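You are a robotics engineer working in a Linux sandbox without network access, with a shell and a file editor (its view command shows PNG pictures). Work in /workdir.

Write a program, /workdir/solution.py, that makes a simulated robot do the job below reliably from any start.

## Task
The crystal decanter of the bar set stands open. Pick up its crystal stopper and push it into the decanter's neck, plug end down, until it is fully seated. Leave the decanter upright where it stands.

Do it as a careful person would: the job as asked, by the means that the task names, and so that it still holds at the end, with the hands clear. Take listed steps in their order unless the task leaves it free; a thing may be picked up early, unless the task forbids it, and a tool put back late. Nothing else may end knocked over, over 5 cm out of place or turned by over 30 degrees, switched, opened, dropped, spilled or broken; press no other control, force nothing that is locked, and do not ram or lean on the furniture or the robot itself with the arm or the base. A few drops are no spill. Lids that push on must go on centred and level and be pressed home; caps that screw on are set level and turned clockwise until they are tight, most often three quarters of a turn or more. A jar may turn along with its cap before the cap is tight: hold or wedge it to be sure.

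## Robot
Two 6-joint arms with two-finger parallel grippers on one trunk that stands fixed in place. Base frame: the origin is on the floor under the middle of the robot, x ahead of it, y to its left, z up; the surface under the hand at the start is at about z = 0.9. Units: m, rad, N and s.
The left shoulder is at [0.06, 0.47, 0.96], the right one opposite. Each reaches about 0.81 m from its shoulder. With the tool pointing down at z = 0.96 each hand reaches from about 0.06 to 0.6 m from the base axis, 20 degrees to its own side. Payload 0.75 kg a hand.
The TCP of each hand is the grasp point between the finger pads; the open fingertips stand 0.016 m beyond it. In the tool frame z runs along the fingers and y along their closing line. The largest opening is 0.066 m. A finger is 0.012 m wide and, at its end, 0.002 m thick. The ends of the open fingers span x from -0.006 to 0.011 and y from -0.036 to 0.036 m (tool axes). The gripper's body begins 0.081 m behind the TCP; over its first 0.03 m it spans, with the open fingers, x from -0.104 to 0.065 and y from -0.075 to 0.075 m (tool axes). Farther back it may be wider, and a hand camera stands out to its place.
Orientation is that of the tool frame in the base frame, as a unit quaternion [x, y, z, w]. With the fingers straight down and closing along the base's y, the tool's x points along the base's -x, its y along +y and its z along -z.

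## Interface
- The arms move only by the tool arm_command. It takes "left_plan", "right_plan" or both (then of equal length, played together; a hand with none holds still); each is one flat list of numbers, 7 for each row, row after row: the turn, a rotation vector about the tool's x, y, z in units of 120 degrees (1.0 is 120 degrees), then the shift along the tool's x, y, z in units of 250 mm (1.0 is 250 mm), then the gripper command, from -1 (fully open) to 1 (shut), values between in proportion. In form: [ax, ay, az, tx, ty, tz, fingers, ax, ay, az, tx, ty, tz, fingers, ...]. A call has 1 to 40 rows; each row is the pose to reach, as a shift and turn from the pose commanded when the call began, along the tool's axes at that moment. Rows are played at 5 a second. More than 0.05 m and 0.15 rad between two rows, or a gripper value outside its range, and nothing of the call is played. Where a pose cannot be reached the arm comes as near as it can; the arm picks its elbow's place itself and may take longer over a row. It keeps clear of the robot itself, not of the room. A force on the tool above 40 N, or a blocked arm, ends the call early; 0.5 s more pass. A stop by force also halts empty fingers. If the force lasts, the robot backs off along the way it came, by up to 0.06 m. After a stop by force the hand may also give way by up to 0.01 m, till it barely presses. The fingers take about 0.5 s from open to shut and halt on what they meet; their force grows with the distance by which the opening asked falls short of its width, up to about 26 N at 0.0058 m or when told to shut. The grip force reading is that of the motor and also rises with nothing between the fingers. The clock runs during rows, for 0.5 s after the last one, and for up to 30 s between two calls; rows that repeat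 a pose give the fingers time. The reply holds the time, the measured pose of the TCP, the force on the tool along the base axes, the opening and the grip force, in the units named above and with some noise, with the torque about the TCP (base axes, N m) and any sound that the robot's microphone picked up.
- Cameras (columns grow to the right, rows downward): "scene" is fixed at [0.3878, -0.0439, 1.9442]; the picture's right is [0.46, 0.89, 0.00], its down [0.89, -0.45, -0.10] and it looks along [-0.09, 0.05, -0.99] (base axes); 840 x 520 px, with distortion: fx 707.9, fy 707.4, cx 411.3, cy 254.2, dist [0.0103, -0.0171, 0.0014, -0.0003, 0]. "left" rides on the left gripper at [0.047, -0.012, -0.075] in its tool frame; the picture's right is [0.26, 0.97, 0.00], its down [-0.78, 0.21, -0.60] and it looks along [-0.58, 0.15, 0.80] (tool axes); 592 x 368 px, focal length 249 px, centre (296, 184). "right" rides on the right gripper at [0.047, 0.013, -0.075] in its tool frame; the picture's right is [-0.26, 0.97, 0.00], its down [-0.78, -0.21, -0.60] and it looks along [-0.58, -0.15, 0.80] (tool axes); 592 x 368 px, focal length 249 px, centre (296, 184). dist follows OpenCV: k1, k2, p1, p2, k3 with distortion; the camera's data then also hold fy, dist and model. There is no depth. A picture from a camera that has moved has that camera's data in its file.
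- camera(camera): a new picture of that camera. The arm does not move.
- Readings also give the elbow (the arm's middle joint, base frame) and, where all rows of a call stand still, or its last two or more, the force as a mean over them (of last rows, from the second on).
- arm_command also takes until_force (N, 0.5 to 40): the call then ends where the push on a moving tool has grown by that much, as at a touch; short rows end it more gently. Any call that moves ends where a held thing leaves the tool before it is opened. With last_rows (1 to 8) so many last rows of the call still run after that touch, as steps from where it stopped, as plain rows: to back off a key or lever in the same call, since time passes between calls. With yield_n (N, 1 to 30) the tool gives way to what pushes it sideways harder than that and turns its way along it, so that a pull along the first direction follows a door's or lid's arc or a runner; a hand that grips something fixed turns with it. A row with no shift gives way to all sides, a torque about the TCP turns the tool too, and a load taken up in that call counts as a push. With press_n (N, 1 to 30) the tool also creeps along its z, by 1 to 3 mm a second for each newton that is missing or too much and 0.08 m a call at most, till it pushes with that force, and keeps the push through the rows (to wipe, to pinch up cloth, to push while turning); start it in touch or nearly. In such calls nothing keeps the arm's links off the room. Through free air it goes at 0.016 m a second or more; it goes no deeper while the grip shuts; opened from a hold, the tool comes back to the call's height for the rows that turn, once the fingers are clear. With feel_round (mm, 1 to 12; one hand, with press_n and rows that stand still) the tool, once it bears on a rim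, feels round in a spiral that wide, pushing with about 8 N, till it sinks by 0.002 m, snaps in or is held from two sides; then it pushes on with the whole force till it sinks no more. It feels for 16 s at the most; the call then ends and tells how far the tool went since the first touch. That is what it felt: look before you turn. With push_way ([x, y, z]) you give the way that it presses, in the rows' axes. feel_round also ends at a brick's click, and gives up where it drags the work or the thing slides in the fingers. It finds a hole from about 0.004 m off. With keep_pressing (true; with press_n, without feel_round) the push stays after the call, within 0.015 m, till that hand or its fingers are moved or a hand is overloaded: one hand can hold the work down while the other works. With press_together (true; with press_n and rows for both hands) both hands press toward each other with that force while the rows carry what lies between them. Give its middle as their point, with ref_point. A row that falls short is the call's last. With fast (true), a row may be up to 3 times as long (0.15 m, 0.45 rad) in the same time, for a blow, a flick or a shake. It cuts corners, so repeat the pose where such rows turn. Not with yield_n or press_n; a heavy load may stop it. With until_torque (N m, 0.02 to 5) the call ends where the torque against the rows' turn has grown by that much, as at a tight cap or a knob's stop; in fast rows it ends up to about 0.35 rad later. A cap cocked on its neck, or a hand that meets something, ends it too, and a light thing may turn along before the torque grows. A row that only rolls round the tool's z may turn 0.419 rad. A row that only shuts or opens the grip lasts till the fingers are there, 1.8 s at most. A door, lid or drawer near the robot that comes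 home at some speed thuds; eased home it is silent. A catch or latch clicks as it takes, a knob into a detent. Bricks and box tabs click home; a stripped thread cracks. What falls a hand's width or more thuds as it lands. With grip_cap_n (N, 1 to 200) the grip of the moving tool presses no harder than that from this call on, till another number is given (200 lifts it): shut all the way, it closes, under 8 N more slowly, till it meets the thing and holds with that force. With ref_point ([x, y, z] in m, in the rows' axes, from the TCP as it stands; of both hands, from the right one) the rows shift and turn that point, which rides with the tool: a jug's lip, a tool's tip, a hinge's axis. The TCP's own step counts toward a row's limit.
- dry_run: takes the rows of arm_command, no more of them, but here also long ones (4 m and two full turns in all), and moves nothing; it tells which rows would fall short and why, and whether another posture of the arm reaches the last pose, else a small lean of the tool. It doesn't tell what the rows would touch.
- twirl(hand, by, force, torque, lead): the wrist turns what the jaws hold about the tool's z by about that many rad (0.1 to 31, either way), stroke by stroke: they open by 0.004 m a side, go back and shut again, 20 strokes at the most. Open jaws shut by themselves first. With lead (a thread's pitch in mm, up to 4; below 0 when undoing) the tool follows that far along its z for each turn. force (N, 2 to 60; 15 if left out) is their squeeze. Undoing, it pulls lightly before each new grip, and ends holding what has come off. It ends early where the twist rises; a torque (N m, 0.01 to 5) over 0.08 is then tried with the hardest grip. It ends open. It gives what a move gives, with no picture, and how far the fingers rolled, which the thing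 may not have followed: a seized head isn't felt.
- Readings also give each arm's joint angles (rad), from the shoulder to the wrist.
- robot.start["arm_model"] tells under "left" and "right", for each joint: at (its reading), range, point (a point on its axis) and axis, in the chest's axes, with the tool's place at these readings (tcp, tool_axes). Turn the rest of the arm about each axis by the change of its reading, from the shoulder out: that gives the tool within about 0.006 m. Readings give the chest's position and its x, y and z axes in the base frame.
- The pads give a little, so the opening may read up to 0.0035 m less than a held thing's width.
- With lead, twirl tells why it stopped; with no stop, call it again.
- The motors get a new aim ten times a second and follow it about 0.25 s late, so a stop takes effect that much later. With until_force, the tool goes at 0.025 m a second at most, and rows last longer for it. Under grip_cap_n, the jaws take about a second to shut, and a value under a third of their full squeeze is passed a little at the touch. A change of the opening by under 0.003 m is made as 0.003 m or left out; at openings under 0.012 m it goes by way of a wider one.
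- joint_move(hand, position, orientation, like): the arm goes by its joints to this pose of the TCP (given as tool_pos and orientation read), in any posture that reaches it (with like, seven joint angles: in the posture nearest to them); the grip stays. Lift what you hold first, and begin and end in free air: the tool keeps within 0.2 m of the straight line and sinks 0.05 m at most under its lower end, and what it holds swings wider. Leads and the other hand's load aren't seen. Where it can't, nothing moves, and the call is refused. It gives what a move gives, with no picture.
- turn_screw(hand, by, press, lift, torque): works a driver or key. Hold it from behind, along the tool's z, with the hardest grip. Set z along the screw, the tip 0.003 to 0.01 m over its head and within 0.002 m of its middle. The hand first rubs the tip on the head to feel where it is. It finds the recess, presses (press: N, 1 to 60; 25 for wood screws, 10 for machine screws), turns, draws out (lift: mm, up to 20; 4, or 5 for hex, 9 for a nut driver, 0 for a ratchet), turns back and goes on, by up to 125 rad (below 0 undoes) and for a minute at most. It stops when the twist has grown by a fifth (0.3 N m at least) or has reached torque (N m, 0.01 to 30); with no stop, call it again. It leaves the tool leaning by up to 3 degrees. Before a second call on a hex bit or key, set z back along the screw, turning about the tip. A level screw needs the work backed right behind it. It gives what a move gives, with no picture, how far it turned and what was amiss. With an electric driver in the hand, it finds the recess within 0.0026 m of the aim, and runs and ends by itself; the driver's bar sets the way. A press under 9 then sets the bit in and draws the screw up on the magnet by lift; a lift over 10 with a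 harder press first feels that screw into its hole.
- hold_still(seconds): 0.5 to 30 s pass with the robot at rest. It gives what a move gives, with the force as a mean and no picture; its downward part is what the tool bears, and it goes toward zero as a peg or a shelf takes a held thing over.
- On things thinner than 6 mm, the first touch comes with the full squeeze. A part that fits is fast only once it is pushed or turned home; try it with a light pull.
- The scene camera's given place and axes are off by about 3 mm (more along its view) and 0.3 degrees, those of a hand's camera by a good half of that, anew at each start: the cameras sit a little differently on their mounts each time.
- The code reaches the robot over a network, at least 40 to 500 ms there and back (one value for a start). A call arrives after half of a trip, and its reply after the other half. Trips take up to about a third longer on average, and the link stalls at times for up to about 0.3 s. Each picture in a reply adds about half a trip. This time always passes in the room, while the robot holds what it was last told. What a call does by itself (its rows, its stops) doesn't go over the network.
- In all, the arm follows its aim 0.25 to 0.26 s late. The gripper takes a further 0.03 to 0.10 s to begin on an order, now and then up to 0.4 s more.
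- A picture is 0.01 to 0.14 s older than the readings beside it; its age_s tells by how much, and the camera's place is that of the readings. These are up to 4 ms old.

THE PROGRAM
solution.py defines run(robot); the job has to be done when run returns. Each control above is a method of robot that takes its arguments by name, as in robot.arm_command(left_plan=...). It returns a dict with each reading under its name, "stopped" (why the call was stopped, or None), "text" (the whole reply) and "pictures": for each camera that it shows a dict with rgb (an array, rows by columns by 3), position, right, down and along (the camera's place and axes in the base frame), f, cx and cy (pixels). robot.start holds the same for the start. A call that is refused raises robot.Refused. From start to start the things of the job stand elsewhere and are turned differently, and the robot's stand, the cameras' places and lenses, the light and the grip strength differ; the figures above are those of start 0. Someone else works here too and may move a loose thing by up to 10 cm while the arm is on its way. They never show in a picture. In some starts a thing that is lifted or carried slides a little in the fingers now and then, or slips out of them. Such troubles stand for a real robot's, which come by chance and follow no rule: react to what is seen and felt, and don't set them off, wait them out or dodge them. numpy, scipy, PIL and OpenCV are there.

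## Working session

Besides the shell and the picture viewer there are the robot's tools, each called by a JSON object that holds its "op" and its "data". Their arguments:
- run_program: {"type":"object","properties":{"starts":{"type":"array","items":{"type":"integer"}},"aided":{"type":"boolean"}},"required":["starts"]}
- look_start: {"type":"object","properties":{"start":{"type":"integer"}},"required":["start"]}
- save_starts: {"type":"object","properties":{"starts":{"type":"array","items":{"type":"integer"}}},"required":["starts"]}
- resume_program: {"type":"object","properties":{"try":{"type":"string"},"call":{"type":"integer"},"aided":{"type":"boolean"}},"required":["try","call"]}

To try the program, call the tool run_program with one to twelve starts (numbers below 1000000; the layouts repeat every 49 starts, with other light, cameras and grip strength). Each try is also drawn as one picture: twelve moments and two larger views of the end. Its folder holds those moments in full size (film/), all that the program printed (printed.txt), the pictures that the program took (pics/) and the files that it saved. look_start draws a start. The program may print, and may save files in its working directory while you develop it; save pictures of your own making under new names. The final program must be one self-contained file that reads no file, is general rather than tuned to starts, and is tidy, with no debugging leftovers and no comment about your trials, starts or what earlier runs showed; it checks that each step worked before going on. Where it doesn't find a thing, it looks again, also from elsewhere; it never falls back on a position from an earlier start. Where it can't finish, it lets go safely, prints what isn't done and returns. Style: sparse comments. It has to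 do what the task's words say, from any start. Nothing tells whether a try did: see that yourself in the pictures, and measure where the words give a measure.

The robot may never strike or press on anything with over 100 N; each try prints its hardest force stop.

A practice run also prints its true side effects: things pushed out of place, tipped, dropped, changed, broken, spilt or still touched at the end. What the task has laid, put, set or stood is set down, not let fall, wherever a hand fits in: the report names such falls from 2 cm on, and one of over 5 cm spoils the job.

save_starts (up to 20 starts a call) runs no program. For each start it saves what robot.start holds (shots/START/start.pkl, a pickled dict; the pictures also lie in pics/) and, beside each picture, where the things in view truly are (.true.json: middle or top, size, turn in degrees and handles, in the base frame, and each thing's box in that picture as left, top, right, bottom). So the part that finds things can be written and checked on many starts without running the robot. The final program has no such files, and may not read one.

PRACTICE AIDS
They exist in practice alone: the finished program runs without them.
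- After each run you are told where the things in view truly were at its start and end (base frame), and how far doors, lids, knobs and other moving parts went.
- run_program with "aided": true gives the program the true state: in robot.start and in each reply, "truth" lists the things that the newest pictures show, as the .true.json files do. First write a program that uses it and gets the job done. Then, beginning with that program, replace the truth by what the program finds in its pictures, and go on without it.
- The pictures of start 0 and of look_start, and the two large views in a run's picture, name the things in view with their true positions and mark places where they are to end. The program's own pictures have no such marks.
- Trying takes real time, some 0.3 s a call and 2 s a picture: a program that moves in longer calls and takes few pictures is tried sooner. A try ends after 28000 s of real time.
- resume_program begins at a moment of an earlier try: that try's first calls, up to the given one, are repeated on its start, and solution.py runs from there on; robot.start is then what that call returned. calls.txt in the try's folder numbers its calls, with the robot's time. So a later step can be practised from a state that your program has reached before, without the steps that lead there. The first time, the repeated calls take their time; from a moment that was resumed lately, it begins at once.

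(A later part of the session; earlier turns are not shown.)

```bash
cd /workdir && cat src/d_arm.py && cat build.sh && cat ed.py && cat dbg.py
```

```text
# ---------------------------------------------------------------- arms

OPEN, SHUT = -1.0, 1.0
UPPER_ARM, ELBOW_OFFSET, FOREARM, WRIST_TO_TCP = 0.3, 0.0596, 0.3, 0.2
# Half the dead band that friction gives each joint, and how far gravity lets each sink (rad).
FRICTION = np.array([3.5, 14, 5, 4, 5, 5]) * 1e-3
SAG = np.array([0, 14, 6, 0, 1, 0]) * 1e-3
# Spread of the errors in the six joint readings, the arm's place and the camera's turn; their drift between looks.
ERROR_SPREAD = np.r_[np.array([0.8, 0.4, 0.4, 3, 1.5, 2]) * DEG, np.array([5, 5, 2]) * MM, [0.3 * DEG] * 3]
ERROR_DRIFT = np.r_[[0.06 * DEG] * 3, [0.12 * DEG] * 3, [0.5 * MM] * 3, [0] * 3]
# Spheres (x, y, z, radius) round an open finger, and round the gripper with its camera and the wrist.
FINGER_SPHERES = np.array([(3, 37, 10, 8), (0, 43, -10, 14), (-5, 50, -35, 20), (-8, 55, -62, 24)]) * MM
BODY_SPHERES = np.array([(x, y, -100, 30) for x in (-78, -20, 38) for y in (-50, 0, 50)]
                        + [(47, 0, -80, 30), (-115, 0, -105, 38), (0, 0, -150, 50), (0, 0, -200, 50)]) * MM
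OPEN_HAND, SHUT_HAND = (np.vstack([finger, finger * (1, -1, 1, 1), BODY_SPHERES])
                        for finger in (FINGER_SPHERES, FINGER_SPHERES - (0, 0.033, 0, 0)))


def pointing(place, heading, tilt):
    """A tool pose with a level closing line, the fingers tilted from straight down toward heading."""
    return pose(place, about(UP, heading) @ about(LEFT, np.pi - tilt))


def step_between(first, second):
    return np.r_[second[:3, 3] - first[:3, 3], rotvec(second @ inv(first))]


def between(first, second, share):
    return twist(step_between(first, second) * share, first[:3, 3]) @ first


def eased(seconds):
    count = int(5 * seconds) + 2
    shares = np.arange(1, count + 1) / count
    return shares - 0.7 * np.sin(2 * np.pi * shares) / (2 * np.pi)


class Arm:
    """Kinematics of one arm: waist, shoulder, elbow and a spherical wrist. Takes stacks of poses, too."""

    def __init__(self, start, name):
        model = start["arm_model"][name]
        self.shoulder = np.add(model["point"][1], start["chest position"])
        self.sense = np.sign(model["axis"][0][2])
        self.limits = np.delete(np.array(model["range"]), 2, axis=0)

    def chain(self, q):
        """The tool's pose and the elbow's place."""
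        q = np.moveaxis(q, -1, 0)
        upper = about(UP, self.sense * q[0]) @ about(LEFT, q[1])
        fore = upper @ about(LEFT, q[2])
        axes = fore @ about(UP, self.sense * q[3]) @ about(LEFT, q[4]) @ about(UP, self.sense * q[5])
        elbow = self.shoulder + upper @ np.array([ELBOW_OFFSET, 0, UPPER_ARM])
        return pose(elbow + FOREARM * fore[..., 2] + WRIST_TO_TCP * axes[..., 2], axes), elbow

    def forward(self, q):
        return self.chain(q)[0]

    def joints(self, tool):
        """Elbow up and wrist bent forward; a pose too far away gives the stretched arm."""
        x, y, z = np.moveaxis(tool[..., :3, 3] - WRIST_TO_TCP * tool[..., :3, 2] - self.shoulder, -1, 0)
        upper, kink = np.hypot(UPPER_ARM, ELBOW_OFFSET), np.arctan2(ELBOW_OFFSET, UPPER_ARM)
        bend = np.arccos(np.clip((x * x + y * y + z * z - upper ** 2 - FOREARM ** 2) / (2 * upper * FOREARM), -1, 1))
        lift = np.arctan2(np.hypot(x, y), z) - np.arctan2(FOREARM * np.sin(bend), upper + FOREARM * np.cos(bend))
        heading = np.arctan2(y, x)
        wrist = about(LEFT, -lift - bend) @ about(UP, -heading) @ tool[..., :3, :3]
        return np.stack([self.sense * heading, lift - kink, bend + kink,
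                         self.sense * np.arctan2(wrist[..., 1, 2], wrist[..., 0, 2]), lean_of(wrist),
                         self.sense * np.arctan2(wrist[..., 2, 1], -wrist[..., 2, 0])], -1)

    def heading(self, points):
        return np.arctan2(points[..., 1] - self.shoulder[1], points[..., 0] - self.shoulder[0])

    def ease(self, q):
        """The least margin, in rad, to the joints' stops and the singular postures, where friction reads as force."""
        stops = np.minimum(q - self.limits[:, 0], self.limits[:, 1] - q).min(-1)
        return np.minimum(stops, np.minimum(2 * (q[..., 2] - 0.75), q[..., 4] - 0.2))


class Link:
    """The robot's controls and its ear: the plug snaps as it goes home and pops as it comes loose."""

    def __init__(self, robot):
        self.robot, self.start, self.snapped = robot, robot.start, False

    def call(self, control, **arguments):
        try:
            reply = getattr(self.robot, control)(**arguments)
        except self.robot.Refused as refusal:
            raise Trouble(f"a call was refused ({refusal})") from refusal
        for sound in re.findall(r"snap|click|pop", " ".join(re.findall(r"heard:.*", reply["text"]))):
            self.snapped = sound != "pop"
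        return reply

    def view(self, camera):
        return View(self.call("camera", camera=camera)["pictures"][camera])


class Hand:
    """One arm with its gripper and camera. Poses are readings less the errors that the camera has shown."""

    def __init__(self, link, name):
        self.link, self.name, self.arm = link, name, Arm(link.start, name)
        self.note(link.start)
        self.grip, self.held, self.hold_seen, self.calibrated = OPEN, None, False, False
        self.error, self.covariance = np.zeros(12), np.diag(ERROR_SPREAD ** 2)
        self.view = View(link.start["pictures"][name])
        self.mount, self.mount_known = inv(self.tool) @ self.view.pose, False
        self.command = self.leading(self.q)

    def note(self, reply):
        axes = Rotation.from_quat(reply[self.name + "_orientation"]).as_matrix()
        self.q = self.arm.joints(pose(reply[self.name + "_tool_pos"], axes))
        self.width, self.push = reply[self.name + "_width"], reply[self.name + "_wrist_force"][2]

    @property
    def tool(self):
        return self.forward(self.q)

    @property
    def lead(self):
        """Where each joint's command lies in its dead band, from -1 to 1."""
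        return (self.arm.joints(self.command) - self.q + SAG) / FRICTION

    @property
    def gripping(self):
        return self.grip == SHUT and self.width > 0.5 * HEAD_WIDTH

    @property
    def load(self):
        return self.tool @ self.held

    def leading(self, q, lead=0):
        return self.arm.forward(q - SAG + FRICTION * lead)

    def forward(self, q):
        return shifted(self.arm.forward(q + self.error[:6]), self.error[6:9])

    def joints(self, tool):
        return self.arm.joints(shifted(tool, -self.error[6:9])) - self.error[:6]

    def camera(self, error):
        return shifted(self.arm.forward(self.q + error[:6]), error[6:9]) @ pose(axes=rot(error[9:])) @ self.mount

    def spheres(self, q, shape=OPEN_HAND):
        """Centres and radii of spheres round the hand and the forearm at these joint angles."""
        tool, elbow = self.arm.chain(q + self.error[:6])
        hand = shape[:, :3] @ np.swapaxes(tool[..., :3, :3], -1, -2) + tool[..., None, :3, 3]
        wrist = hand[..., -1:, :]
        forearm = wrist + (elbow[..., None, :] - wrist) * np.array([[0.2], [0.4], [0.6]])
        return np.concatenate([hand, forearm], -2) + self.error[6:9], np.r_[shape[:, 3], [0.045] * 3]

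    def play(self, commands, **options):
        """Send command poses as rows; gives the reason for an early stop, or None."""
        for first in range(0, len(commands), 40):
            rows = []
            for command in commands[first:first + 40]:
                step = inv(self.command) @ command
                rows += [*(rotvec(step) / (120 * DEG)), *(step[:3, 3] / 0.25), self.grip]
            reply = self.link.call("arm_command", **{self.name + "_plan": np.array(rows).tolist()}, **options)
            self.note(reply)
            stopped = reply["stopped"] or ("out of reach" if "out of reach" in reply["text"] else None)
            self.command = self.leading(self.q) if stopped else command
            if self.held is not None and not self.gripping:
                self.held = None
                raise Trouble("the stopper slipped out of the fingers")
            if stopped:
                return stopped
        return None

    def follow(self, path, touching=False):
        """Run through joint angles, leading each joint by its sag and friction."""
        before, start, lead, commands = self.q, self.q, self.lead.clip(-1, 1), [self.command]
        for q in path:
            lead = np.clip(lead + (q - before) / 1e-3, -1, 1)
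            goal, last = self.leading(q, lead), commands[-1]
            parts = int((norm(step_between(last, goal).reshape(2, 3)) / (0.045, 0.14)).max()) + 1
            commands += [between(last, goal, (k + 1) / parts) for k in range(parts)]
            before = q
        stopped = self.play(commands[1:] + commands[-1:])
        if touching:
            return
        # The commanded pose can't be read, but in free air the arm rests within its dead band.
        lead = np.where((self.q - start) * lead > 3e-3, lead, self.lead.clip(-1, 1))
        self.command = self.leading(self.q, lead + 0.3 * (self.lead - lead).clip(-1, 1))
        if stopped or norm((self.tool - self.forward(before))[:3, 3]) > 0.05:
            raise Trouble(f"the {self.name} arm did not get there ({stopped or 'it lags behind'})")

    def line(self, tool, speed=0.05, touching=False):
        step = step_between(self.tool, tool)
        seconds = max(norm(step[:3]) / speed, norm(step[3:]) / 0.3)
        path = self.joints(np.array([between(self.tool, tool, share) for share in eased(seconds)]))
        if self.arm.ease(path[-1]) < min(-0.05, self.arm.ease(self.q)):
            raise Trouble(f"the {self.name} arm is at the end of its reach")
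        self.follow(path, touching)

    def settle(self, tool, weights, tries):
        """Creep up on a pose till the miss along the base axes, times the weights, is under a millimetre."""
        for _ in range(tries):
            miss = step_between(self.tool, tool)
            if norm(weights @ miss[:3]) < MM and norm(miss[3:]) < 0.8 * DEG:
                return
            self.line(tool, 0.04)
        if norm(weights @ step_between(self.tool, tool)[:3]) > 0.008:
            raise Trouble(f"the {self.name} arm does not settle")

    def within_reach(self, tool):
        """The pose, drawn in toward the shoulder if it lies beyond the arm's reach."""
        tools = pose((self.arm.shoulder - tool[:3, 3]) * (1, 1, 0) * np.linspace(0, 0.12, 25)[:, None]) @ tool
        return tools[self.arm.ease(self.joints(tools)).clip(None, 0).argmax()]

    def rise(self, height):
        """Go straight up, correcting the drift on the way."""
        start = self.tool
        for share in (0.2, 0.5, 1):
            self.line(self.within_reach(shifted(start, UP * height * share)), 0.04)

    def relax(self):
        """Stop pushing, without moving."""
        self.play([between(self.command, self.leading(self.q), share) for share in (0.25, 0.5, 0.75, 1, 1)])

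    def set_grip(self, grip):
        self.grip, self.held = grip, None
        self.play([self.command] * 5)

    def bear_down(self, reading):
        """Push straight down till the force reads this much; the arm then gives way by itself."""
        rows = [shifted(self.command, -UP * depth) for depth in np.arange(0.003, 0.075, 0.003)]
        if not self.play(rows, until_force=float(np.clip(reading - self.push, 2, 40))):
            self.relax()

    def look(self, reference=None):
        """Take a picture; if it shows enough of the table, learn from it where the hand truly is."""
        view = self.link.view(self.name)
        view.pose = self.camera(self.error)
        if self.grip == OPEN and not self.mount_known:
            tool, score = fit(finger_edges, [view], self.tool, freedoms(2, 2, 2), self.tool[:3, 3])
            if score > 0.25:
                self.mount, self.mount_known = inv(tool) @ self.tool @ self.mount, True
                view.pose = self.camera(self.error)
        for side in (1, -1):
            ends = view.project(apply(self.tool, (FINGER + LEFT * (self.width / 2 - 0.034)) * (1, side, 1)))
            ends[[0, 3]] += 8 * (ends[[0, 3]] - ends[[1, 2]])
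            cv2.fillPoly(view.clear, [ends.astype(np.int32)], 0)
            cv2.polylines(view.clear, [ends.astype(np.int32)], True, 0, 9)
        if self.held is not None:
            self.check_hold(view)
        view.placed, self.view = reference is not None and self.calibrate(view, reference), view
        return view

    def would_see(self, tool, points):
        """Which points the camera would show from this tool pose, past the fingers and what they hold."""
        return self.view.shows(self.view.project(apply(self.view.pose @ inv(tool @ self.mount), points)))

    def calibrate(self, view, reference):
        """A Kalman update of the errors from the table's grain."""
        self.covariance = self.covariance + np.diag(ERROR_DRIFT ** 2)
        slopes = np.array([step_between(view.pose, self.camera(self.error + 1e-4 * way)) / 1e-4 for way in np.eye(12)])
        root = np.linalg.cholesky(self.covariance)
        match = register(view, reference, root.T @ slopes)
        if match:
            self.error, self.covariance = self.error + root @ match[0], root @ match[1] @ root.T
            view.pose, self.calibrated = self.camera(self.error), True
        return bool(match)

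    def check_hold(self, view):
        """Measure how the stopper sits in the fingers, and blank it in the view."""
        tool = self.tool

        def refit(slide, pivot, x=0, z=0):
            freedom = freedoms(slide, 1, slide, 1, pivot, 1, axes=tool[:3, :3])
            place, score = fit_shape(STOPPER, [view], tool @ pose((x * MM, 0, z * MM)) @ self.held, freedom)
            return place, score * (0.9 if x or z else 1)

        fits = [refit(2, 3), refit(5, 8)]
        if ranked(fits)[0][1] < 0.3:
            fits += [refit(4, 10, x, z) for x in (-12, 0, 12) for z in (-10, 0, 10, 20, 30)]
        place, score = ranked(fits)[0]
        self.hold_seen = score > 0.21
        if self.hold_seen:
            self.held = inv(tool) @ place
        view.cover(view.clear, STOPPER, tool @ self.held)
#!/bin/bash
# usage: build.sh [extra files]  -> solution.py
cat /workdir/src/[a-y]_*.py "$@" > /workdir/solution.py
def sub(f,a,b,n=1):
    f='/workdir/src/'+f if '/' not in f and f[1]=='_' else f
    s=open(f).read();assert s.count(a)>=1,(f,a);assert n==0 or s.count(a)==n,(f,a,s.count(a));open(f,'w').write(s.replace(a,b))
def block(f,a,b,new):
    f='/workdir/src/'+f
    s=open(f).read();i=s.index(a);j=s.index(b,i) if b else len(s);open(f,'w').write(s[:i]+new+s[j:])
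A,E_,J,V,C,G='d_arm.py','e_plan.py','f_job.py','b_vision.py','c_search.py','a_geom.py'


np.set_printoptions(precision=1,suppress=True,linewidth=200)
import sys,time,pickle,traceback
_LOG=open('log.txt','w');_pr=print
def log(*a): _pr(*a,file=_LOG,flush=True)
def print(*a): log(*a);_G['said'].append(' '.join(map(str,a)))
def show(P): return np.r_[P[:3,3]*1000,rotvec(P)/DEG]
_G=dict(n=0,ims=[],last='',said=[],views=[],pics=0,T={})
def _wrap(cls,name):
    f=getattr(cls,name)
    def g(self,*a,**k):
        _G['job']=self
        log('==',name,'t',_G.get('t'),'call',_G['n'],*[x.name if isinstance(x,Hand) else ((x[:3,3]*1000,int(lean_of(x)/DEG+.5)) if getattr(x,'shape',0)==(4,4) else '') for x in a])
        _G['said'].append(name[:3]+''.join(x.name[0].upper() for x in a if isinstance(x,Hand)))
        return f(self,*a,**k)
    setattr(cls,name,g)
for _n in ('pick','set_down','insert','press','survey','on_decanter','nudge'):
    if hasattr(Job,_n): _wrap(Job,_n)
_fs=fit_shape
def fit_shape(shape,views,place,freedom):
    P,sc=_fs(shape,views,place,freedom)
    who=sys._getframe(1).f_code.co_name
    if who=='fit_stopper': who=sys._getframe(2).f_code.co_name
    if who not in ('<listcomp>','search','refit','judged','check_hold','<genexpr>','identify','on_decanter'):
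        log('  fit',who,'D' if shape is DECANTER else 'S','%.2f'%sc,show(P)[:3],'d',np.r_[(P-place)[:3,3]*1000,rotvec(P@inv(place))/DEG])
        _draw(views[0],shape,P,'%s %.2f'%(who,sc))
    return P,sc
def _draw(v,shape,P,t):
    im=v.rgb.copy();uv=v.project(outline(shape,v,P,4)[0])
    for p,ok in zip(uv,v.shows(uv)): cv2.circle(im,(int(np.clip(p[0],-9,999)+.5),int(np.clip(p[1],-9,999)+.5)),1,(0,255,0) if ok else (255,0,255),-1)
    im=cv2.resize(im,(444,276),interpolation=cv2.INTER_AREA);cv2.putText(im,'%d %s'%(len(_G['ims']),t),(3,270),0,.5,(255,255,0),1,cv2.LINE_AA);_G['ims'].append(im);log('   tile',len(_G['ims'])-1,'pic',_G['pics'])
_rk=ranked
def ranked(f):
    R=_rk(f)
    if sys._getframe(1).f_code.co_name=='check_hold': _G['hs']=R[0][1]
    if sys._getframe(1).f_code.co_name=='on_decanter': _G['os']=R[0][1]
    return R
_se=search
def search(shape,view,rests,*a,**k):
    t=time.time();F=_se(shape,view,rests,*a,**k);(a or k) or log('  search %.1fs'%(time.time()-t),[('%.2f'%s,(P[:2,3]*1000).round().tolist(),int(lean_of(P)/DEG)) for P,s in F[:4]]);return F
_id=identify
def identify(shape,views,families,spot):
    R=[_id(shape,views,[f],spot) for f in families];P,sc=ranked(R)[0]
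    log('  identify','S' if shape is STOPPER else 'D',spot*1000,['%.2f'%s for _,s in R],*([] if P is None else [middle_of(shape,P)*1000,int(lean_of(P)/DEG+.5)]))
    if P is not None: _draw(views[0],shape,P,'ident %.2f'%sc)
    return P,sc
_od=Job.on_decanter
def _on(self):
    ins=self.inspect;V=[]
    self.inspect=lambda t,**k:(V.append(ins(t,**k)),V[-1])[1]
    P=_od(self);del self.inspect
    if P is None: log('  on_decanter: none %.2f'%_G.get('os',-1))
    else:
        v=V[-1].without(DECANTER,self.room.decanter);log('  on_decanter %.2f gl %.2f depth %.1f lean %.1f'%(_fs(STOPPER,[v],P,freedoms(.1,.1))[1],glassiness(STOPPER,V[-1],P),self.room.depth(P)*1000,lean_of(P)/DEG),show(P));_draw(v,STOPPER,P,'on')
    return P
Job.on_decanter=_on
_lk=Hand.look
def _look(self,reference=None):
    h0=self.held;t0=self.tool;v=_lk(self,reference)
    log('  look',self.name,'placed' if v.placed else ('-' if reference is None else 'NOT PLACED'),step_between(t0,self.tool)/np.repeat([MM,DEG],3),*(['held %.2f d'%_G['hs'],(apply(self.held,UP*HEAD)-apply(h0,UP*HEAD))*1000,rotvec(self.held@inv(h0))/DEG,'at',show(self.tool@self.held)[:3]] if h0 is not None else []))
    if h0 is not None: _draw(v,STOPPER,self.tool@self.held,'held %.2f'%_G['hs'])
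    j=_G.get('job')
    _G['views'].append(dict(pic=_G['pics'],pose=v.pose,placed=v.placed,hand=self.name,q=self.q,error=self.error,tool=self.tool,held=self.held,held0=h0,width=self.width,truth=_G['T'],who=sys._getframe(1).f_code.co_name,decanter=j and j.room.decanter,stopper=j and j.room.stopper))
    return v
Hand.look=_look
_st=Hand.settle
def _settle(self,tool,*a,**k):
    c=_G['n'];_st(self,tool,*a,**k);log('  settle',_G['n']-c,show(inv(tool)@self.tool))
Hand.settle=_settle
class _Spy:
    def __init__(s,r): s._r=r
    def __getattr__(s,k): return getattr(s._r,k)
    def _truth(s,r):
        T={t['name']:t for t in r.get('truth',[])};_G['T']=T
        o=' '.join('%s %s y%s t%s'%(k[8:11],T[k]['centre'],T[k].get('yaw'),T[k].get('tilt')) for k in ('crystal stopper','crystal decanter') if k in T)
        if 'crystal stopper' in T: _G['sto']=T['crystal stopper']['centre'],T['crystal stopper']['tilt']
        if o and o!=_G['last']: log('    TRUE',o);_G['last']=o
    def camera(s,**k):
        r=s._r.camera(**k);'heard' in r['text'] and log('    camera',r['text'][-80:]);_G['n']+=1;_G['pics']+=1;s._truth(r);return r
    def arm_command(s,**k):
        r=s._r.arm_command(**k);_G['n']+=1;_G['t']=r['clock']
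        n='left' if 'left_plan' in k else 'right'
        extra=[l for l in r['text'].split('\n') if not l.startswith(('left','right','clock','chest','stops so')) or 'of reach' in l]
        who=[];f=sys._getframe(1)
        while f: who.append(f.f_code.co_name);f=f.f_back
        if extra or norm(np.array(r[n+'_wrist_force']))>22 or 'press' in who or 'release' in who or sys._getframe(3).f_locals.get('touching') or 'rise' in who: log('    call',_G['n'],'t',r['clock'],r[n+'_tool_pos'],r[n+'_wrist_force'],r[n+'_width'],'elbow',r[n+'_joint angles'][3],'<'.join(who[2:5]),' | '.join(extra)[:300])
        if 'insert' in who and sys._getframe(3).f_locals.get('touching'): _G['said'].append('v')
        _G['said']+=re.findall('heard: (pop|thud)',r['text'])
        return r
_run=run
def run(robot):
    s=_Spy(robot);s._truth(robot.start)
    try: _run(s)
    finally:
        ims=_G['ims'];_pr('; '.join(_G['said']),'|',_G.get('sto'))
        pickle.dump(_G['views'],open('views.pkl','wb'))
        if ims:
            ims=ims+[ims[0]*0]*(-len(ims)%4)
            cv2.imwrite('fits.jpg',np.vstack([np.hstack(ims[i:i+4]) for i in range(0,len(ims),4)])[...,::-1])
```

```bash
cd /workdir && cat src/e_plan.py && ls runs | tail -20
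```

```text
# ---------------------------------------------------------------- planning

CLUTTER_HEIGHT = 0.12
HOVER, OVERHEAD = 0.012, 0.027
APPROACH = 0.06
REGRASP_COST = 1.0
STOPPER_RADII = np.array([0.04, 0.017])
# The stopper in the tool frame, for each angle between its axis and the fingers.
HOLDS = np.array([inv(pointing(UP * HEAD, 0, angle * DEG)) for angle in range(-140, 141, 5)])


def distances(mask):
    return cv2.distanceTransform(np.pad(mask, 1).astype(np.uint8), cv2.DIST_L2, 5)[1:-1, 1:-1] * CELL


def lookup(grid, points):
    index = np.rint((points[..., :2] - GRID[0, 0, :2]) / CELL).astype(int).clip(0, np.array(grid.shape) - 1)
    return grid[index[..., 0], index[..., 1]]


def stopper_centres(places):
    return places[..., None, :3, 3] + places[..., None, :3, 2] * np.array([[HEAD], [0.012]])


class Room:
    """What is known of the table: the decanter, the loose stopper, bare wood and clutter."""

    def __init__(self):
        self.decanter = self.stopper = None
        self.failed_grasps = []
        self.bare = self.inland = self.uncluttered = np.ones(GRID.shape[:2])

    def chart(self, view):
        """Map the bare wood round the decanter, the table's edge before it and the clutter beyond it."""
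        pixels = view.project(GRID)
        ours = np.ones_like(view.clear)
        for shape, place in ((DECANTER, self.decanter), (STOPPER, self.stopper)):
            if place is not None:
                view.cover(ours, shape, place)
        ours = sample(cv2.erode(ours, np.ones((7, 7))), pixels) < 0.5
        wood = sample(view.wood * (1 - view.busy), pixels, cv2.BORDER_CONSTANT) > 0.5
        near = (norm(GRID - self.decanter[:3, 3]) < 0.12) & (GRID[..., 0] > self.decanter[0, 3] - 0.04)
        hue = sample(blur(view.tones, 2), pixels)[..., 2]
        wood &= np.abs(hue - np.median(hue[near & (wood | ours)])) < 0.12
        wood |= ours & (distances(~wood) < 0.05) & np.maximum.accumulate(wood & ~ours)
        labels = cv2.connectedComponents(cv2.medianBlur(wood.astype(np.uint8), 7))[1]
        bare = np.isin(labels, labels[near]) & (labels > 0)
        floor = ~np.maximum.accumulate(bare) & (GRID[..., 0] < 0.45)
        self.bare, self.inland, self.uncluttered = distances(bare), distances(~floor), distances(bare | ours | floor)

    def depth(self, stopper):
        """How far the plug is in the neck; negative if it is elsewhere."""
        foot = stopper[:3, 3] - self.decanter[:3, 3]
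        return LIP - foot[2] if norm(foot[:2]) < 0.01 and foot[2] > LIP / 2 else -1.0

    def fit_stopper(self, view, place, freedom):
        if self.decanter is not None and self.depth(place) > -0.005:
            view = view.without(DECANTER, self.decanter)
        return fit_shape(STOPPER, [view], place, freedom)

    def gaps(self, centres, radii):
        """The least gap between spheres and the decanter, and the least height over the table."""
        height = centres[..., 2] - TABLE
        if self.decanter is None:
            return (height - radii - LIP - 0.045).min(-1), (height - radii).min(-1)
        local = apply(inv(self.decanter), centres)
        body = norm((np.abs(local) - (0.045, 0.045, 0.155)).clip(0))
        neck = np.hypot((norm(local[..., :2]) - 0.029).clip(0), (local[..., 2] - LIP).clip(0))
        return (np.minimum(body, neck) - radii).min(-1), (height - radii).min(-1)

    def stopper_gap(self, centres, radii):
        """The least gap between spheres and the stopper, which may be on the decanter while its place is not known."""
        if self.stopper is None and self.decanter is None:
            return np.inf
        place = shifted(self.decanter, UP * (LIP - 0.01)) if self.stopper is None else self.stopper
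        return ((norm(centres[..., None, :] - stopper_centres(place)) - STOPPER_RADII).min(-1) - radii).min(-1)

    def hazard(self, points):
        """A rough chance that the stopper, dropped from these points, bounces off the table or into the clutter."""
        bounce = 0.01 + 0.25 * (points[..., 2] - TABLE - 0.03).clip(0)
        return np.exp(-lookup(self.inland, points) / bounce) + 0.3 * np.exp(-lookup(self.bare, points) / bounce)

    def doubt(self, centres, radii):
        """How deep the spheres may reach into clutter, whose height is not known."""
        beside = radii + 0.01 - lookup(self.uncluttered, centres)
        return np.minimum(beside, TABLE + CLUTTER_HEIGHT + radii - centres[..., 2]).clip(0).max(-1)

    def strain(self, hand, tools, shape=OPEN_HAND):
        """The cost of tool poses: high near the arm's limits and near things, infinite where they can't be taken."""
        cost = np.full(tools.shape[:-2], np.inf)
        able = lean_of(tools) > 114 * DEG
        q = hand.joints(tools[able])
        ease = hand.arm.ease(q)
        able[able], q, ease = ease > 0.1, q[ease > 0.1], ease[ease > 0.1]
        centres, radii = hand.spheres(q, shape)
        gap, height = self.gaps(centres, radii)
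        body = (centres[..., 2] - radii - TABLE)[:, 2 * len(FINGER_SPHERES):].min(-1)
        gap = np.minimum(gap, 2 * body)
        value = (0.12 / (ease - 0.07)) ** 2 + 0.1 * (q[:, 3] + q[:, 5]) ** 2
        value += (0.015 / np.maximum(gap, MM)) ** 2 + (self.doubt(centres, radii) / 0.018) ** 2
        cost[able] = np.where((gap > 0.008) & (height > 0.002), value, np.inf)
        return cost

    def clearance(self, hand, q):
        """At these joint angles: the least gap between the arm with its load and anything known, and the doubt."""
        centres, radii = hand.spheres(q)
        if hand.held is not None:
            centres = np.concatenate([centres, stopper_centres(hand.forward(q) @ hand.held)], -2)
            radii = np.r_[radii, STOPPER_RADII]
        gap = np.minimum(*self.gaps(centres, radii))
        if hand.held is None:
            gap = np.minimum(gap, self.stopper_gap(centres, radii))
        return gap, self.doubt(centres, radii)

    def route(self, hand, goal):
        """Joint angles to pass on the way to a tool pose: clear of things, short, and with a load over bare table."""
        ends = []
        for tool in (hand.tool, goal):
            inward = (hand.arm.shoulder - tool[:3, 3]) * (1, 1, 0)
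            asides, rises = [inward * share for share in (0, 0.12, 0.3)], [0, 0.05, 0.12, 0.2]
            if hand.held is not None:
                asides, rises = asides + [AHEAD * 0.04, AHEAD * 0.09, LEFT * 0.06, -LEFT * 0.06], rises + [-0.1, -0.17]
            q = hand.joints(pose([aside + UP * rise for aside in asides for rise in rises]) @ tool)
            able = (hand.arm.ease(q) > 0.05) & (self.clearance(hand, q)[0] > 0.02)
            ends.append(q[able | (np.arange(len(q)) == 0)])
        routes = np.array([[hand.q, first, second, ends[1][0]] for first, second in itertools.product(*ends)])
        steps = np.diff(routes, axis=1)
        q = (routes[:, :-1, None] + steps[:, :, None] * np.linspace(0, 1, 16)[:, None]).reshape(len(routes), -1, 6)
        gap, doubt = self.clearance(hand, q)
        shortfall = (np.minimum(gap[:, [0, -1]].min(1), 0.035) - gap.min(1)).clip(0)
        cost = norm(steps * (1, 1, 1, 0.3, 0.3, 0.1)).sum(1) + 0.05 * (norm(steps) > 0.01).sum(1)
        cost += 100 * shortfall + (shortfall / 0.005) ** 2 + 40 * (0.04 - gap).clip(0).mean(1) + 40 * doubt.max(1)
        if hand.held is not None:
            heads = stopper_centres(hand.forward(q) @ hand.held)[:, :, 0]
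            cost += 100 * (self.hazard(heads[:, 1:]) * norm(np.diff(heads, axis=1))).sum(1)
        best = cost.argmin()
        if shortfall[best] > 0.02 and gap[best].min() < 0.005:
            raise Trouble(f"the {hand.name} arm has no clear way")
        return routes[best]

    def grasps(self, stoppers, hold):
        """Tool poses for each of the head's four sides, kept off the table."""
        tools = stoppers[..., None, :, :] @ QUARTERS @ inv(hold)
        short = (TABLE + 0.024 + 0.03 * np.abs(tools[..., 2, 1]) - tools[..., 2, 3]).clip(0)
        return tools @ pose(-UP * (short / np.maximum(-tools[..., 2, 2], 0.5))[..., None])

    def grasp_costs(self, hand, stoppers, hold):
        tools = self.grasps(stoppers, hold)
        cost = self.strain(hand, tools) + 0.4 * ((lean_of(tools) / DEG - 150) / 30) ** 2
        failures = sum((norm(tools[..., :3, 3] - failed[:3, 3]) < 0.025)
                       & ((tools[..., :3, :3] * failed[:3, :3]).sum((-2, -1)) > 1 + 2 * np.cos(20 * DEG))
                       for failed in self.failed_grasps)
        cost += 3 * failures
        cost[(np.abs(tools[..., 2, 1]) > 0.65) | (failures > 1)] = np.inf
        able = np.isfinite(cost)
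        cost[able] = np.maximum(cost[able], self.strain(hand, backed(tools[able], APPROACH)))
        return cost

    def insertion(self, hand, hold):
        """The cost of inserting with this hold, and the stopper's pose with its foot level with the lip."""
        mouths = pose(self.decanter[:3, 3] + UP * LIP) @ turned(UP, np.arange(0, 360, 5) * DEG)
        angle = np.arctan2(-hold[0, 2], -hold[2, 2]) / DEG
        cost = self.strain(hand, shifted(mouths, UP * OVERHEAD) @ inv(hold))
        cost += 0.5 * ((angle - 35) / 25) ** 2 + (max(angle - 48, 0) / 7) ** 2
        return cost.min(), mouths[cost.argmin()]

    def sighting(self, hand, over_mouth):
        """A pose beside the mouth from which neither the fingers nor the held stopper hide the decanter."""
        around, distance, tilt = combinations(np.arange(0, 360, 20) * DEG, (0.07, 0.11), np.arange(0, 50, 10) * DEG)
        places = over_mouth[:3, 3] + about(UP, around) @ AHEAD * distance[:, None]
        tools = pointing(places, hand.arm.heading(places), tilt)
        skin = apply(self.decanter, np.vstack([circle(0, 44), circle(75, 44), circle(150, 44), circle(185, 28)]))
        shown = np.array([hand.would_see(tool, skin).mean() for tool in tools])
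        way = norm(places - hand.tool[:3, 3]) + distance
        cost = self.strain(hand, tools).clip(0, 99) + 10 * (0.8 - shown).clip(0) + 12 * self.hazard(places) + 10 * way
        return tools[np.argmin(cost + np.abs(np.pi - tilt - lean_of(over_mouth)))]

    def lookouts(self, hand, target, nearest):
        """Tool poses that show the target between and beyond the fingertips, with their costs."""
        swing, tilt, distance = combinations((0, -25, 25), (15, 30, 45), nearest * np.array([1, 4 / 3, 5 / 3]))
        tools = pointing(target, hand.arm.heading(target) + swing * DEG, tilt * DEG)
        tools = tools @ pose(AHEAD * 0.035 - UP * distance[:, None])
        way = norm(tools[:, :3, 3] - hand.tool[:3, 3])
        cost = self.strain(hand, tools) + distance + 0.005 * np.abs(tilt - 30) + 0.5 * way
        if self.decanter is not None and norm((target - self.decanter[:3, 3])[:2]) > 0.06:
            sight = ((tools @ hand.mount)[:, None, :3, 3] - target) * np.linspace(0.1, 1, 10)[:, None] + target
            cost += 30 * -self.gaps(sight, 0.035)[0].clip(None, 0)
        able = np.isfinite(cost) & (self.stopper_gap(*hand.spheres(hand.joints(tools))) > 0.02)
        return [(value, hand, tool) for value, tool in zip(cost[able], tools[able])]

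    def pushes(self, hand, way):
        """The cost of the best push of the stopper along a level way, and its first and last tool poses."""
        head = middle_of(STOPPER, self.stopper) * (1, 1, 0) + UP * (TABLE + 0.034)
        heading, tilt, back, aside = combinations(range(0, 360, 20), (0, 20, 40, 52), (0.05, 0.065, 0.085), (0, -1, 1))
        line = head + np.cross(UP, way) * 0.012 * aside[:, None]
        first, last = (pointing(line + way * reach, heading * DEG, tilt * DEG) for reach in (-back[:, None], 0.025))
        path = np.array([shifted(first, UP * 0.1), shifted(first, UP * 0.04), first, (first + last) / 2, last])
        cost = self.strain(hand, path, SHUT_HAND).max(0) + 10 * back + np.abs(aside)
        cost[(self.stopper_gap(*hand.spheres(hand.joints(path[:3]), SHUT_HAND)) < 0.003).any(0)] = np.inf
        best = cost.argmin()
        return cost[best], first[best], last[best]

    def stands(self):
        """Where the stopper could be set down: upright, or else lying, if it is not upright now."""
        spots = GRID[::6, ::6].reshape(-1, 3)
        spots = spots[(lookup(self.bare, spots) > 0.05) & (norm(spots - self.decanter[:3, 3]) > 0.115)]
        spots = spots[np.argsort(norm(spots - self.decanter[:3, 3]))[:100]]
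        rests, lean = resting(0, 15, 90), lean_of(self.stopper) / DEG
        if lean > 30:
            rests = np.vstack([rests, resting(102 if lean > 120 else 66.3, 30)])
        return (pose(spots * (1, 1, 0))[:, None] @ rests).reshape(-1, 4, 4)


class Plan:
    """The cheapest chain of grasps and set-downs that ends with the stopper over the decanter's mouth."""

    def __init__(self, room, hands):
        self.room, self.hands, self.stands = room, hands, room.stands()
        self.options = list(itertools.product(hands, HOLDS))
        direct = np.array([room.insertion(*option)[0] for option in self.options])
        costs = np.array([room.grasp_costs(hand, self.stands, hold).min(-1) for hand, hold in self.options])
        rest = REGRASP_COST + 8 * room.hazard(self.stands[:, :3, 3] + UP * 0.15)
        self.onward = direct
        for _ in range(3):
            self.after_stand = rest + (costs + self.onward[:, None]).min(0, initial=np.inf)
            self.onward = np.minimum(direct, (costs + self.after_stand).min(1, initial=np.inf))

    def costs(self, stopper):
        lifted = shifted(stopper, UP * max(self.room.depth(stopper) + HOVER, 0))
        costs = np.array([self.room.grasp_costs(hand, lifted, hold) for hand, hold in self.options])
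        return costs + self.onward[:, None]

    def grasp(self, stopper):
        """The hand to take the stopper with and the tool's pose in the stopper's frame, or None."""
        costs = self.costs(stopper)
        option, side = np.unravel_index(costs.argmin(), costs.shape)
        if not np.isfinite(costs.min()):
            return None
        hand, hold = self.options[option]
        return hand, inv(stopper) @ self.room.grasps(stopper, hold)[side]

    def shove(self):
        """The hand and the first and last tool poses of the push that best brings the stopper into the open."""
        room, best = self.room, (np.inf, None)
        middle = GRID.reshape(-1, 3)[np.argmax(room.bare.clip(0, 0.1) - 0.05 * norm(GRID - room.decanter[:3, 3]))]
        for way in about(UP, np.arange(0, 360, 20) * DEG) @ AHEAD:
            goal = shifted(room.stopper, way * 0.06)
            head = middle_of(STOPPER, goal)
            crowded = max(0.16 - norm((head - room.decanter[:3, 3])[:2]), 0)
            if room.gaps(stopper_centres(goal), STOPPER_RADII)[0] < -0.01 or lookup(room.inland, head) < 0.03:
                continue
            value = min(self.costs(goal).min(), 15) + 100 * crowded + 40 * room.hazard(head) + 10 * norm(head - middle)
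            for hand in self.hands:
                cost, first, last = room.pushes(hand, way)
                best = min(best, (value + cost, (hand, first, last)), key=lambda item: item[0])
        if best[1] is None:
            raise Trouble("no hand can get at the stopper")
        return best[1]

    def stand(self, hand):
        """Where to set the held stopper down for another grasp; None if it had better go straight to the decanter."""
        costs = self.room.grasp_costs(hand, self.stands, hand.held) + self.after_stand[:, None]
        direct = self.room.insertion(hand, hand.held)[0]
        if not np.isfinite(min(direct, costs.min(initial=np.inf))):
            raise Trouble("the stopper can't be brought to the decanter")
        if direct <= costs.min(initial=np.inf):
            return None
        stand, side = np.unravel_index(costs.argmin(), costs.shape)
        return self.stands[stand] @ QUARTERS[side]
041_start232
041_start236
041_start240
041_start244
042_start204
042_start220
042_start224
042_start232
043_start204
043_start224
043_start232
043_start245
043_start251
043_start255
043_start257
043_start258
043_start264
043_start268
043_start284
043_start286
```

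```bash
cd /workdir && for s in 255 268; do echo == $s; d=$(ls -d runs/043*start$s); grep -n -A22 "== press" $d/log.txt | cut -c1-230 | head -60; done
```

```text
== 255
52:== press t 55.9 call 29 left
53-    call 30 t 57.7 [0.3693, -0.0813, 1.1207] [10.3, -21.4, 6.0] 0.0605 elbow 1.182 follow<line<press 
54-    call 31 t 61.8 [0.3671, -0.078, 1.1133] [-2.4, 4.8, -5.0] 0.0605 elbow 1.319 bear_down<press<g stopped in row 17 (left hand): the force on the tool changed by as much as was asked; the commanded pose now lies on the row's l
55-    call 32 t 64.8 [0.3658, -0.0782, 1.1133] [-2.9, 4.5, -4.3] 0.0605 elbow 1.382 bear_down<press<g stopped in row 12 (left hand): the force on the tool changed by as much as was asked; the commanded pose now lies on the row's 
56-    call 33 t 68.9 [0.365, -0.0783, 1.1109] [-1.3, 6.9, -4.3] 0.0605 elbow 1.47 bear_down<press<g stopped in row 17 (left hand): the force on the tool changed by as much as was asked; the commanded pose now lies on the row's li
57-Trouble: the plug did not snap home.
58-    call 35 t 72.0 [0.3655, -0.0783, 1.1168] [0.5, -0.2, -8.3] 0.0605 elbow 1.44 follow<line<rise heard: snap
59-    call 36 t 73.6 [0.3657, -0.0798, 1.1287] [-0.8, 2.7, -9.6] 0.0605 elbow 1.398 follow<line<rise heard: pop
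60-    call 37 t 75.7 [0.3667, -0.0791, 1.1536] [2.7, -2.5, -9.7] 0.0605 elbow 1.328 follow<line<rise 
61-== set_down t 75.7 call 37 left (array([419.5, 105.1, 900.6]), 0)
62-    call 38 t 78.4 [0.3758, -0.0397, 1.1236] [-2.2, 1.5, -6.1] 0.0606 elbow 1.4 follow<move<travel stopped in row 11 (left hand): the force on the tool passed its limit at 40 N (the readings are from after the stop); the comman
63-Trouble: the left arm did not get there (stopped in row 11 (left hand): the force on the tool passed its limit at 40 N (the readings are from after the stop); the commanded pose is now the measured one).
64-    call 40 t 81.6 [0.3788, -0.0422, 1.1461] [2.7, -1.1, -9.9] 0.0606 elbow 1.342 follow<line<rise 
65-    call 41 t 82.9 [0.3782, -0.0407, 1.1538] [1.8, -1.5, -9.9] 0.0606 elbow 1.312 follow<line<rise 
66-    call 42 t 84.7 [0.3782, -0.0369, 1.1846] [-7.7, 15.8, -11.6] 0.0606 elbow 1.21 follow<line<rise 
67-== set_down t 84.7 call 42 left (array([419.5, 105.1, 900.6]), 0)
68-    TRUE sto [0.429, 0.095, 0.994] y-91.0 t2 dec [0.378, -0.076, 0.994] y175.0 t0
69-  look left placed [-0.   0.5 -0.2  0.1 -0.   0. ] held 0.40 d [ 3.5 -0.4  0.1] [ 0.8 -1.3  0.4] at [419.9  99.4 963.2]
70-   tile 14 pic 14
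71-    call 46 t 95.7 [0.4227, 0.0847, 0.9556] [-1.4, 0.0, 10.8] 0.0605 elbow 1.716 follow<line<set_down 
72-    call 48 t 99.2 [0.4225, 0.0847, 0.9557] [2.3, -2.9, -0.8] 0.0659 elbow 1.716 set_grip<release<set_down 
73-    call 49 t 100.6 [0.4219, 0.0856, 0.9607] [0.9, 0.6, -9.2] 0.0659 elbow 1.707 follow<line<rise 
74-    call 50 t 102.3 [0.4223, 0.0853, 0.9782] [-1.5, 0.0, -7.8] 0.0659 elbow 1.682 follow<line<rise 
--
133:== press t 170.1 call 84 left
134-    call 85 t 171.9 [0.3706, -0.0818, 1.1209] [12.7, -22.9, 7.4] 0.0605 elbow 1.068 follow<line<press 
135-    call 86 t 176.1 [0.3679, -0.0786, 1.1151] [-3.5, 6.9, -7.5] 0.0603 elbow 1.225 bear_down<press<g heard: snap | stopped in row 18 (left hand): the force on the tool changed by as much as was asked; the commanded pose now li
136-    call 87 t 177.7 [0.3674, -0.0776, 1.114] [-6.5, 10.1, -5.9] 0.0659 elbow 1.223 set_grip<release<press 
137-    call 88 t 179.1 [0.3673, -0.0774, 1.1261] [-7.9, 16.7, -7.8] 0.0659 elbow 1.182 follow<line<rise 
138-    call 89 t 180.6 [0.3669, -0.078, 1.1317] [-9.7, 15.7, -7.7] 0.0659 elbow 1.148 follow<line<rise 
139-    call 90 t 182.4 [0.3705, -0.076, 1.1592] [-7.0, 13.3, -7.3] 0.0659 elbow 1.044 follow<line<rise 
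140-    call 91 t 184.1 [0.3583, -0.0569, 1.1709] [11.2, -18.4, 6.7] 0.0659 elbow 1.129 follow<line<release 
141-== on_decanter t 184.1 call 91
142-    call 92 t 186.5 [0.3233, 0.0016, 1.1587] [-0.9, 0.5, 3.0] 0.0659 elbow 1.304 follow<move<travel 
143-    TRUE sto [0.378, -0.076, 1.099] y-149.0 t0 dec [0.378, -0.076, 0.994] y175.0 t0
144-  look left NOT PLACED [0. 0. 0. 0. 0. 0.]
145-    call 94 t 188.7 [0.3153, 0.0207, 1.1731] [7.5, -15.3, 5.7] 0.0659 elbow 1.319 follow<move<travel 
146-  look left NOT PLACED [0. 0. 0. 0. 0. 0.]
147-  on_decanter 0.27 gl 1.00 depth 21.7 lean 0.5 [ 368.3  -70.8 1067.9    0.    -0.5   31.2]
148-   tile 29 pic 30
149-The stopper is seated.
== 268
95:== press t 127.0 call 67 right
96-    call 68 t 128.8 [0.4705, -0.0225, 1.1144] [17.4, 18.3, 7.2] 0.0604 elbow 1.189 follow<line<press 
97-    call 69 t 132.5 [0.4686, -0.024, 1.1069] [-7.2, -7.3, -7.1] 0.0604 elbow 1.309 bear_down<press<g stopped in row 16 (right hand): the force on the tool changed by as much as was asked; the commanded pose now lies on the row'
98-    call 70 t 136.3 [0.4687, -0.0229, 1.1044] [-8.0, -6.4, -7.3] 0.0604 elbow 1.401 bear_down<press<g stopped in row 16 (right hand): the force on the tool changed by as much as was asked; the commanded pose now lies on the row
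99-Trouble: the plug did not snap home.
100-    call 72 t 139.3 [0.4681, -0.0232, 1.1108] [-2.5, -3.9, -9.0] 0.0604 elbow 1.372 follow<line<rise heard: snap
101-    call 73 t 140.9 [0.4696, -0.0226, 1.1259] [-3.0, -3.4, -9.2] 0.0604 elbow 1.326 follow<line<rise heard: pop
102-    call 74 t 142.7 [0.4691, -0.0228, 1.153] [-6.5, -6.4, -10.5] 0.0604 elbow 1.239 follow<line<rise 
103-== set_down t 142.7 call 74 right (array([371.5,  28.6, 900. ]), 0)
104-    call 75 t 145.5 [0.4353, 0.0038, 1.1078] [5.2, 9.9, 8.5] 0.0604 elbow 1.141 follow<move<travel stopped in row 11 (right hand): the force on the tool passed its limit at 40 N (the readings are from after the stop); the comm
105-Trouble: the right arm did not get there (stopped in row 11 (right hand): the force on the tool passed its limit at 40 N (the readings are from after the stop); the commanded pose is now the measured one).
106-    call 77 t 148.5 [0.4328, 0.0044, 1.117] [-12.9, -16.3, -11.9] 0.0604 elbow 1.108 follow<line<rise 
107-    call 78 t 150.1 [0.4363, 0.0021, 1.1321] [-11.1, -18.2, -12.1] 0.0604 elbow 1.052 follow<line<rise 
108-    call 79 t 151.9 [0.4364, 0.0037, 1.1593] [-12.3, -20.0, -15.2] 0.0604 elbow 0.913 follow<line<rise 
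109-== set_down t 151.9 call 79 right (array([371.5,  28.6, 900. ]), 0)
110-    TRUE sto [0.369, 0.028, 0.991] y-91.0 t13 dec [0.471, -0.02, 0.994] y15.0 t0
111-  look right placed [-0.3  0.1 -0.1  0.   0.   0. ] held 0.28 d [ 2.5 -0.1 -0.3] [  0.3 -12.7   0.1] at [381.7  29.5 959.9]
112-   tile 21 pic 25
113-    call 83 t 160.9 [0.369, 0.027, 0.9475] [2.7, 8.7, 10.7] 0.0604 elbow 1.042 follow<line<set_down 
114-    call 84 t 162.5 [0.3691, 0.027, 0.9492] [-7.7, -20.4, -4.9] 0.0604 elbow 1.035 relax<set_down<g 
115-    call 85 t 164.3 [0.3692, 0.0272, 0.9496] [-3.1, -8.7, -1.8] 0.066 elbow 1.033 set_grip<release<set_down 
116-    call 86 t 165.7 [0.3696, 0.0276, 0.9593] [1.4, 1.2, -5.1] 0.066 elbow 1.0 follow<line<rise 
117-    call 87 t 167.1 [0.3694, 0.0268, 0.9642] [2.0, 2.8, -7.0] 0.066 elbow 0.984 follow<line<rise 
--
177:== press t 232.3 call 121 right
178-    call 122 t 234.2 [0.4703, -0.0219, 1.1173] [16.0, 18.6, 7.6] 0.0604 elbow 1.168 follow<line<press 
179-    call 123 t 237.7 [0.469, -0.0237, 1.1158] [-5.3, -3.8, -4.4] 0.0604 elbow 1.285 bear_down<press<g heard: snap | stopped in row 14 (right hand): the force on the tool changed by as much as was asked; the commanded pose now 
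180-    call 124 t 239.9 [0.4687, -0.0235, 1.1158] [-0.3, 0.4, 1.2] 0.066 elbow 1.283 set_grip<release<press 
181-    call 125 t 241.3 [0.4688, -0.0252, 1.1257] [-12.2, -13.4, -8.3] 0.066 elbow 1.246 follow<line<rise 
182-    call 126 t 242.7 [0.4666, -0.0213, 1.1368] [-12.8, -12.8, -8.3] 0.066 elbow 1.203 follow<line<rise heard: pop
183-    call 127 t 244.6 [0.4719, -0.0253, 1.1599] [-3.0, -3.1, -1.2] 0.066 elbow 1.11 follow<line<rise 
184-    call 128 t 246.2 [0.4572, -0.0411, 1.1755] [13.8, 14.4, 7.6] 0.066 elbow 1.162 follow<line<release 
185-== on_decanter t 246.2 call 128
186-    call 129 t 249.2 [0.4419, -0.1138, 1.1486] [-14.6, -6.3, -9.1] 0.066 elbow 1.262 follow<move<travel 
187-    TRUE sto [0.471, -0.02, 1.091] y-40.0 t0 dec [0.471, -0.02, 0.994] y15.0 t0
188-  look right NOT PLACED [0. 0. 0. 0. 0. 0.]
189-    call 131 t 251.3 [0.4343, -0.1331, 1.1711] [-0.2, 1.6, -8.3] 0.066 elbow 1.251 follow<move<travel 
190-  look right NOT PLACED [0. 0. 0. 0. 0. 0.]
191-  on_decanter 0.31 gl 1.00 depth 29.1 lean 1.2 [ 476.2  -19.6 1059.    -1.3    0.    49.4]
192-   tile 36 pic 42
193-== pick t 251.3 call 133 right (array([-0. ,  0. , 48.7]), 130)
194-  look right NOT PLACED [0. 0. 0. 0. 0. 0.]
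195-  fit pick S 0.31 [ 477.5  -18.6 1060.9] d [ 1.3  1.   1.9 -0.   0.   0.3]
196-   tile 37 pic 45
197-  settle 2 [-1.4 -0.7  0.1  0.1 -0.2 -0.1]
198-  look right NOT PLACED [0. 0. 0. 0. 0. 0.]
199-  fit pick S 0.43 [ 476.9  -19.1 1059.4] d [-0.6 -0.5 -1.5 -0.  -0.   0.5]
--
239:== press t 289.4 call 162 right
240-    call 163 t 291.2 [0.4705, -0.0211, 1.1259] [10.3, 13.3, 10.5] 0.0604 elbow 1.136 follow<line<press 
241-    call 164 t 294.8 [0.4685, -0.0226, 1.1234] [-6.6, -6.4, -7.6] 0.0604 elbow 1.265 bear_down<press<g heard: snap | stopped in row 15 (right hand): the force on the tool changed by as much as was asked; the commanded pose now
242-    call 165 t 296.8 [0.4683, -0.0225, 1.1235] [-0.1, -0.3, 0.2] 0.066 elbow 1.264 set_grip<release<press 
243-    call 166 t 298.2 [0.4688, -0.0222, 1.1299] [-12.3, -12.8, -8.1] 0.066 elbow 1.232 follow<line<rise 
244-    call 167 t 299.8 [0.4678, -0.0227, 1.1472] [-7.8, -8.4, -9.8] 0.066 elbow 1.175 follow<line<rise 
245-    call 168 t 301.4 [0.4699, -0.0229, 1.1673] [-3.5, -4.6, 0.0] 0.066 elbow 1.082 follow<line<rise 
246-    call 169 t 303.0 [0.4538, -0.0402, 1.1816] [14.2, 12.8, 4.3] 0.066 elbow 1.154 follow<line<release 
247-== on_decanter t 303.0 call 169
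248-    call 170 t 306.2 [0.4415, -0.1134, 1.1533] [-12.0, -5.8, -7.4] 0.066 elbow 1.248 follow<move<travel 
249-    TRUE sto [0.472, -0.02, 1.099] y-41.0 t0 dec [0.472, -0.02, 0.994] y15.0 t0
250-  look right NOT PLACED [0. 0. 0. 0. 0. 0.]
```

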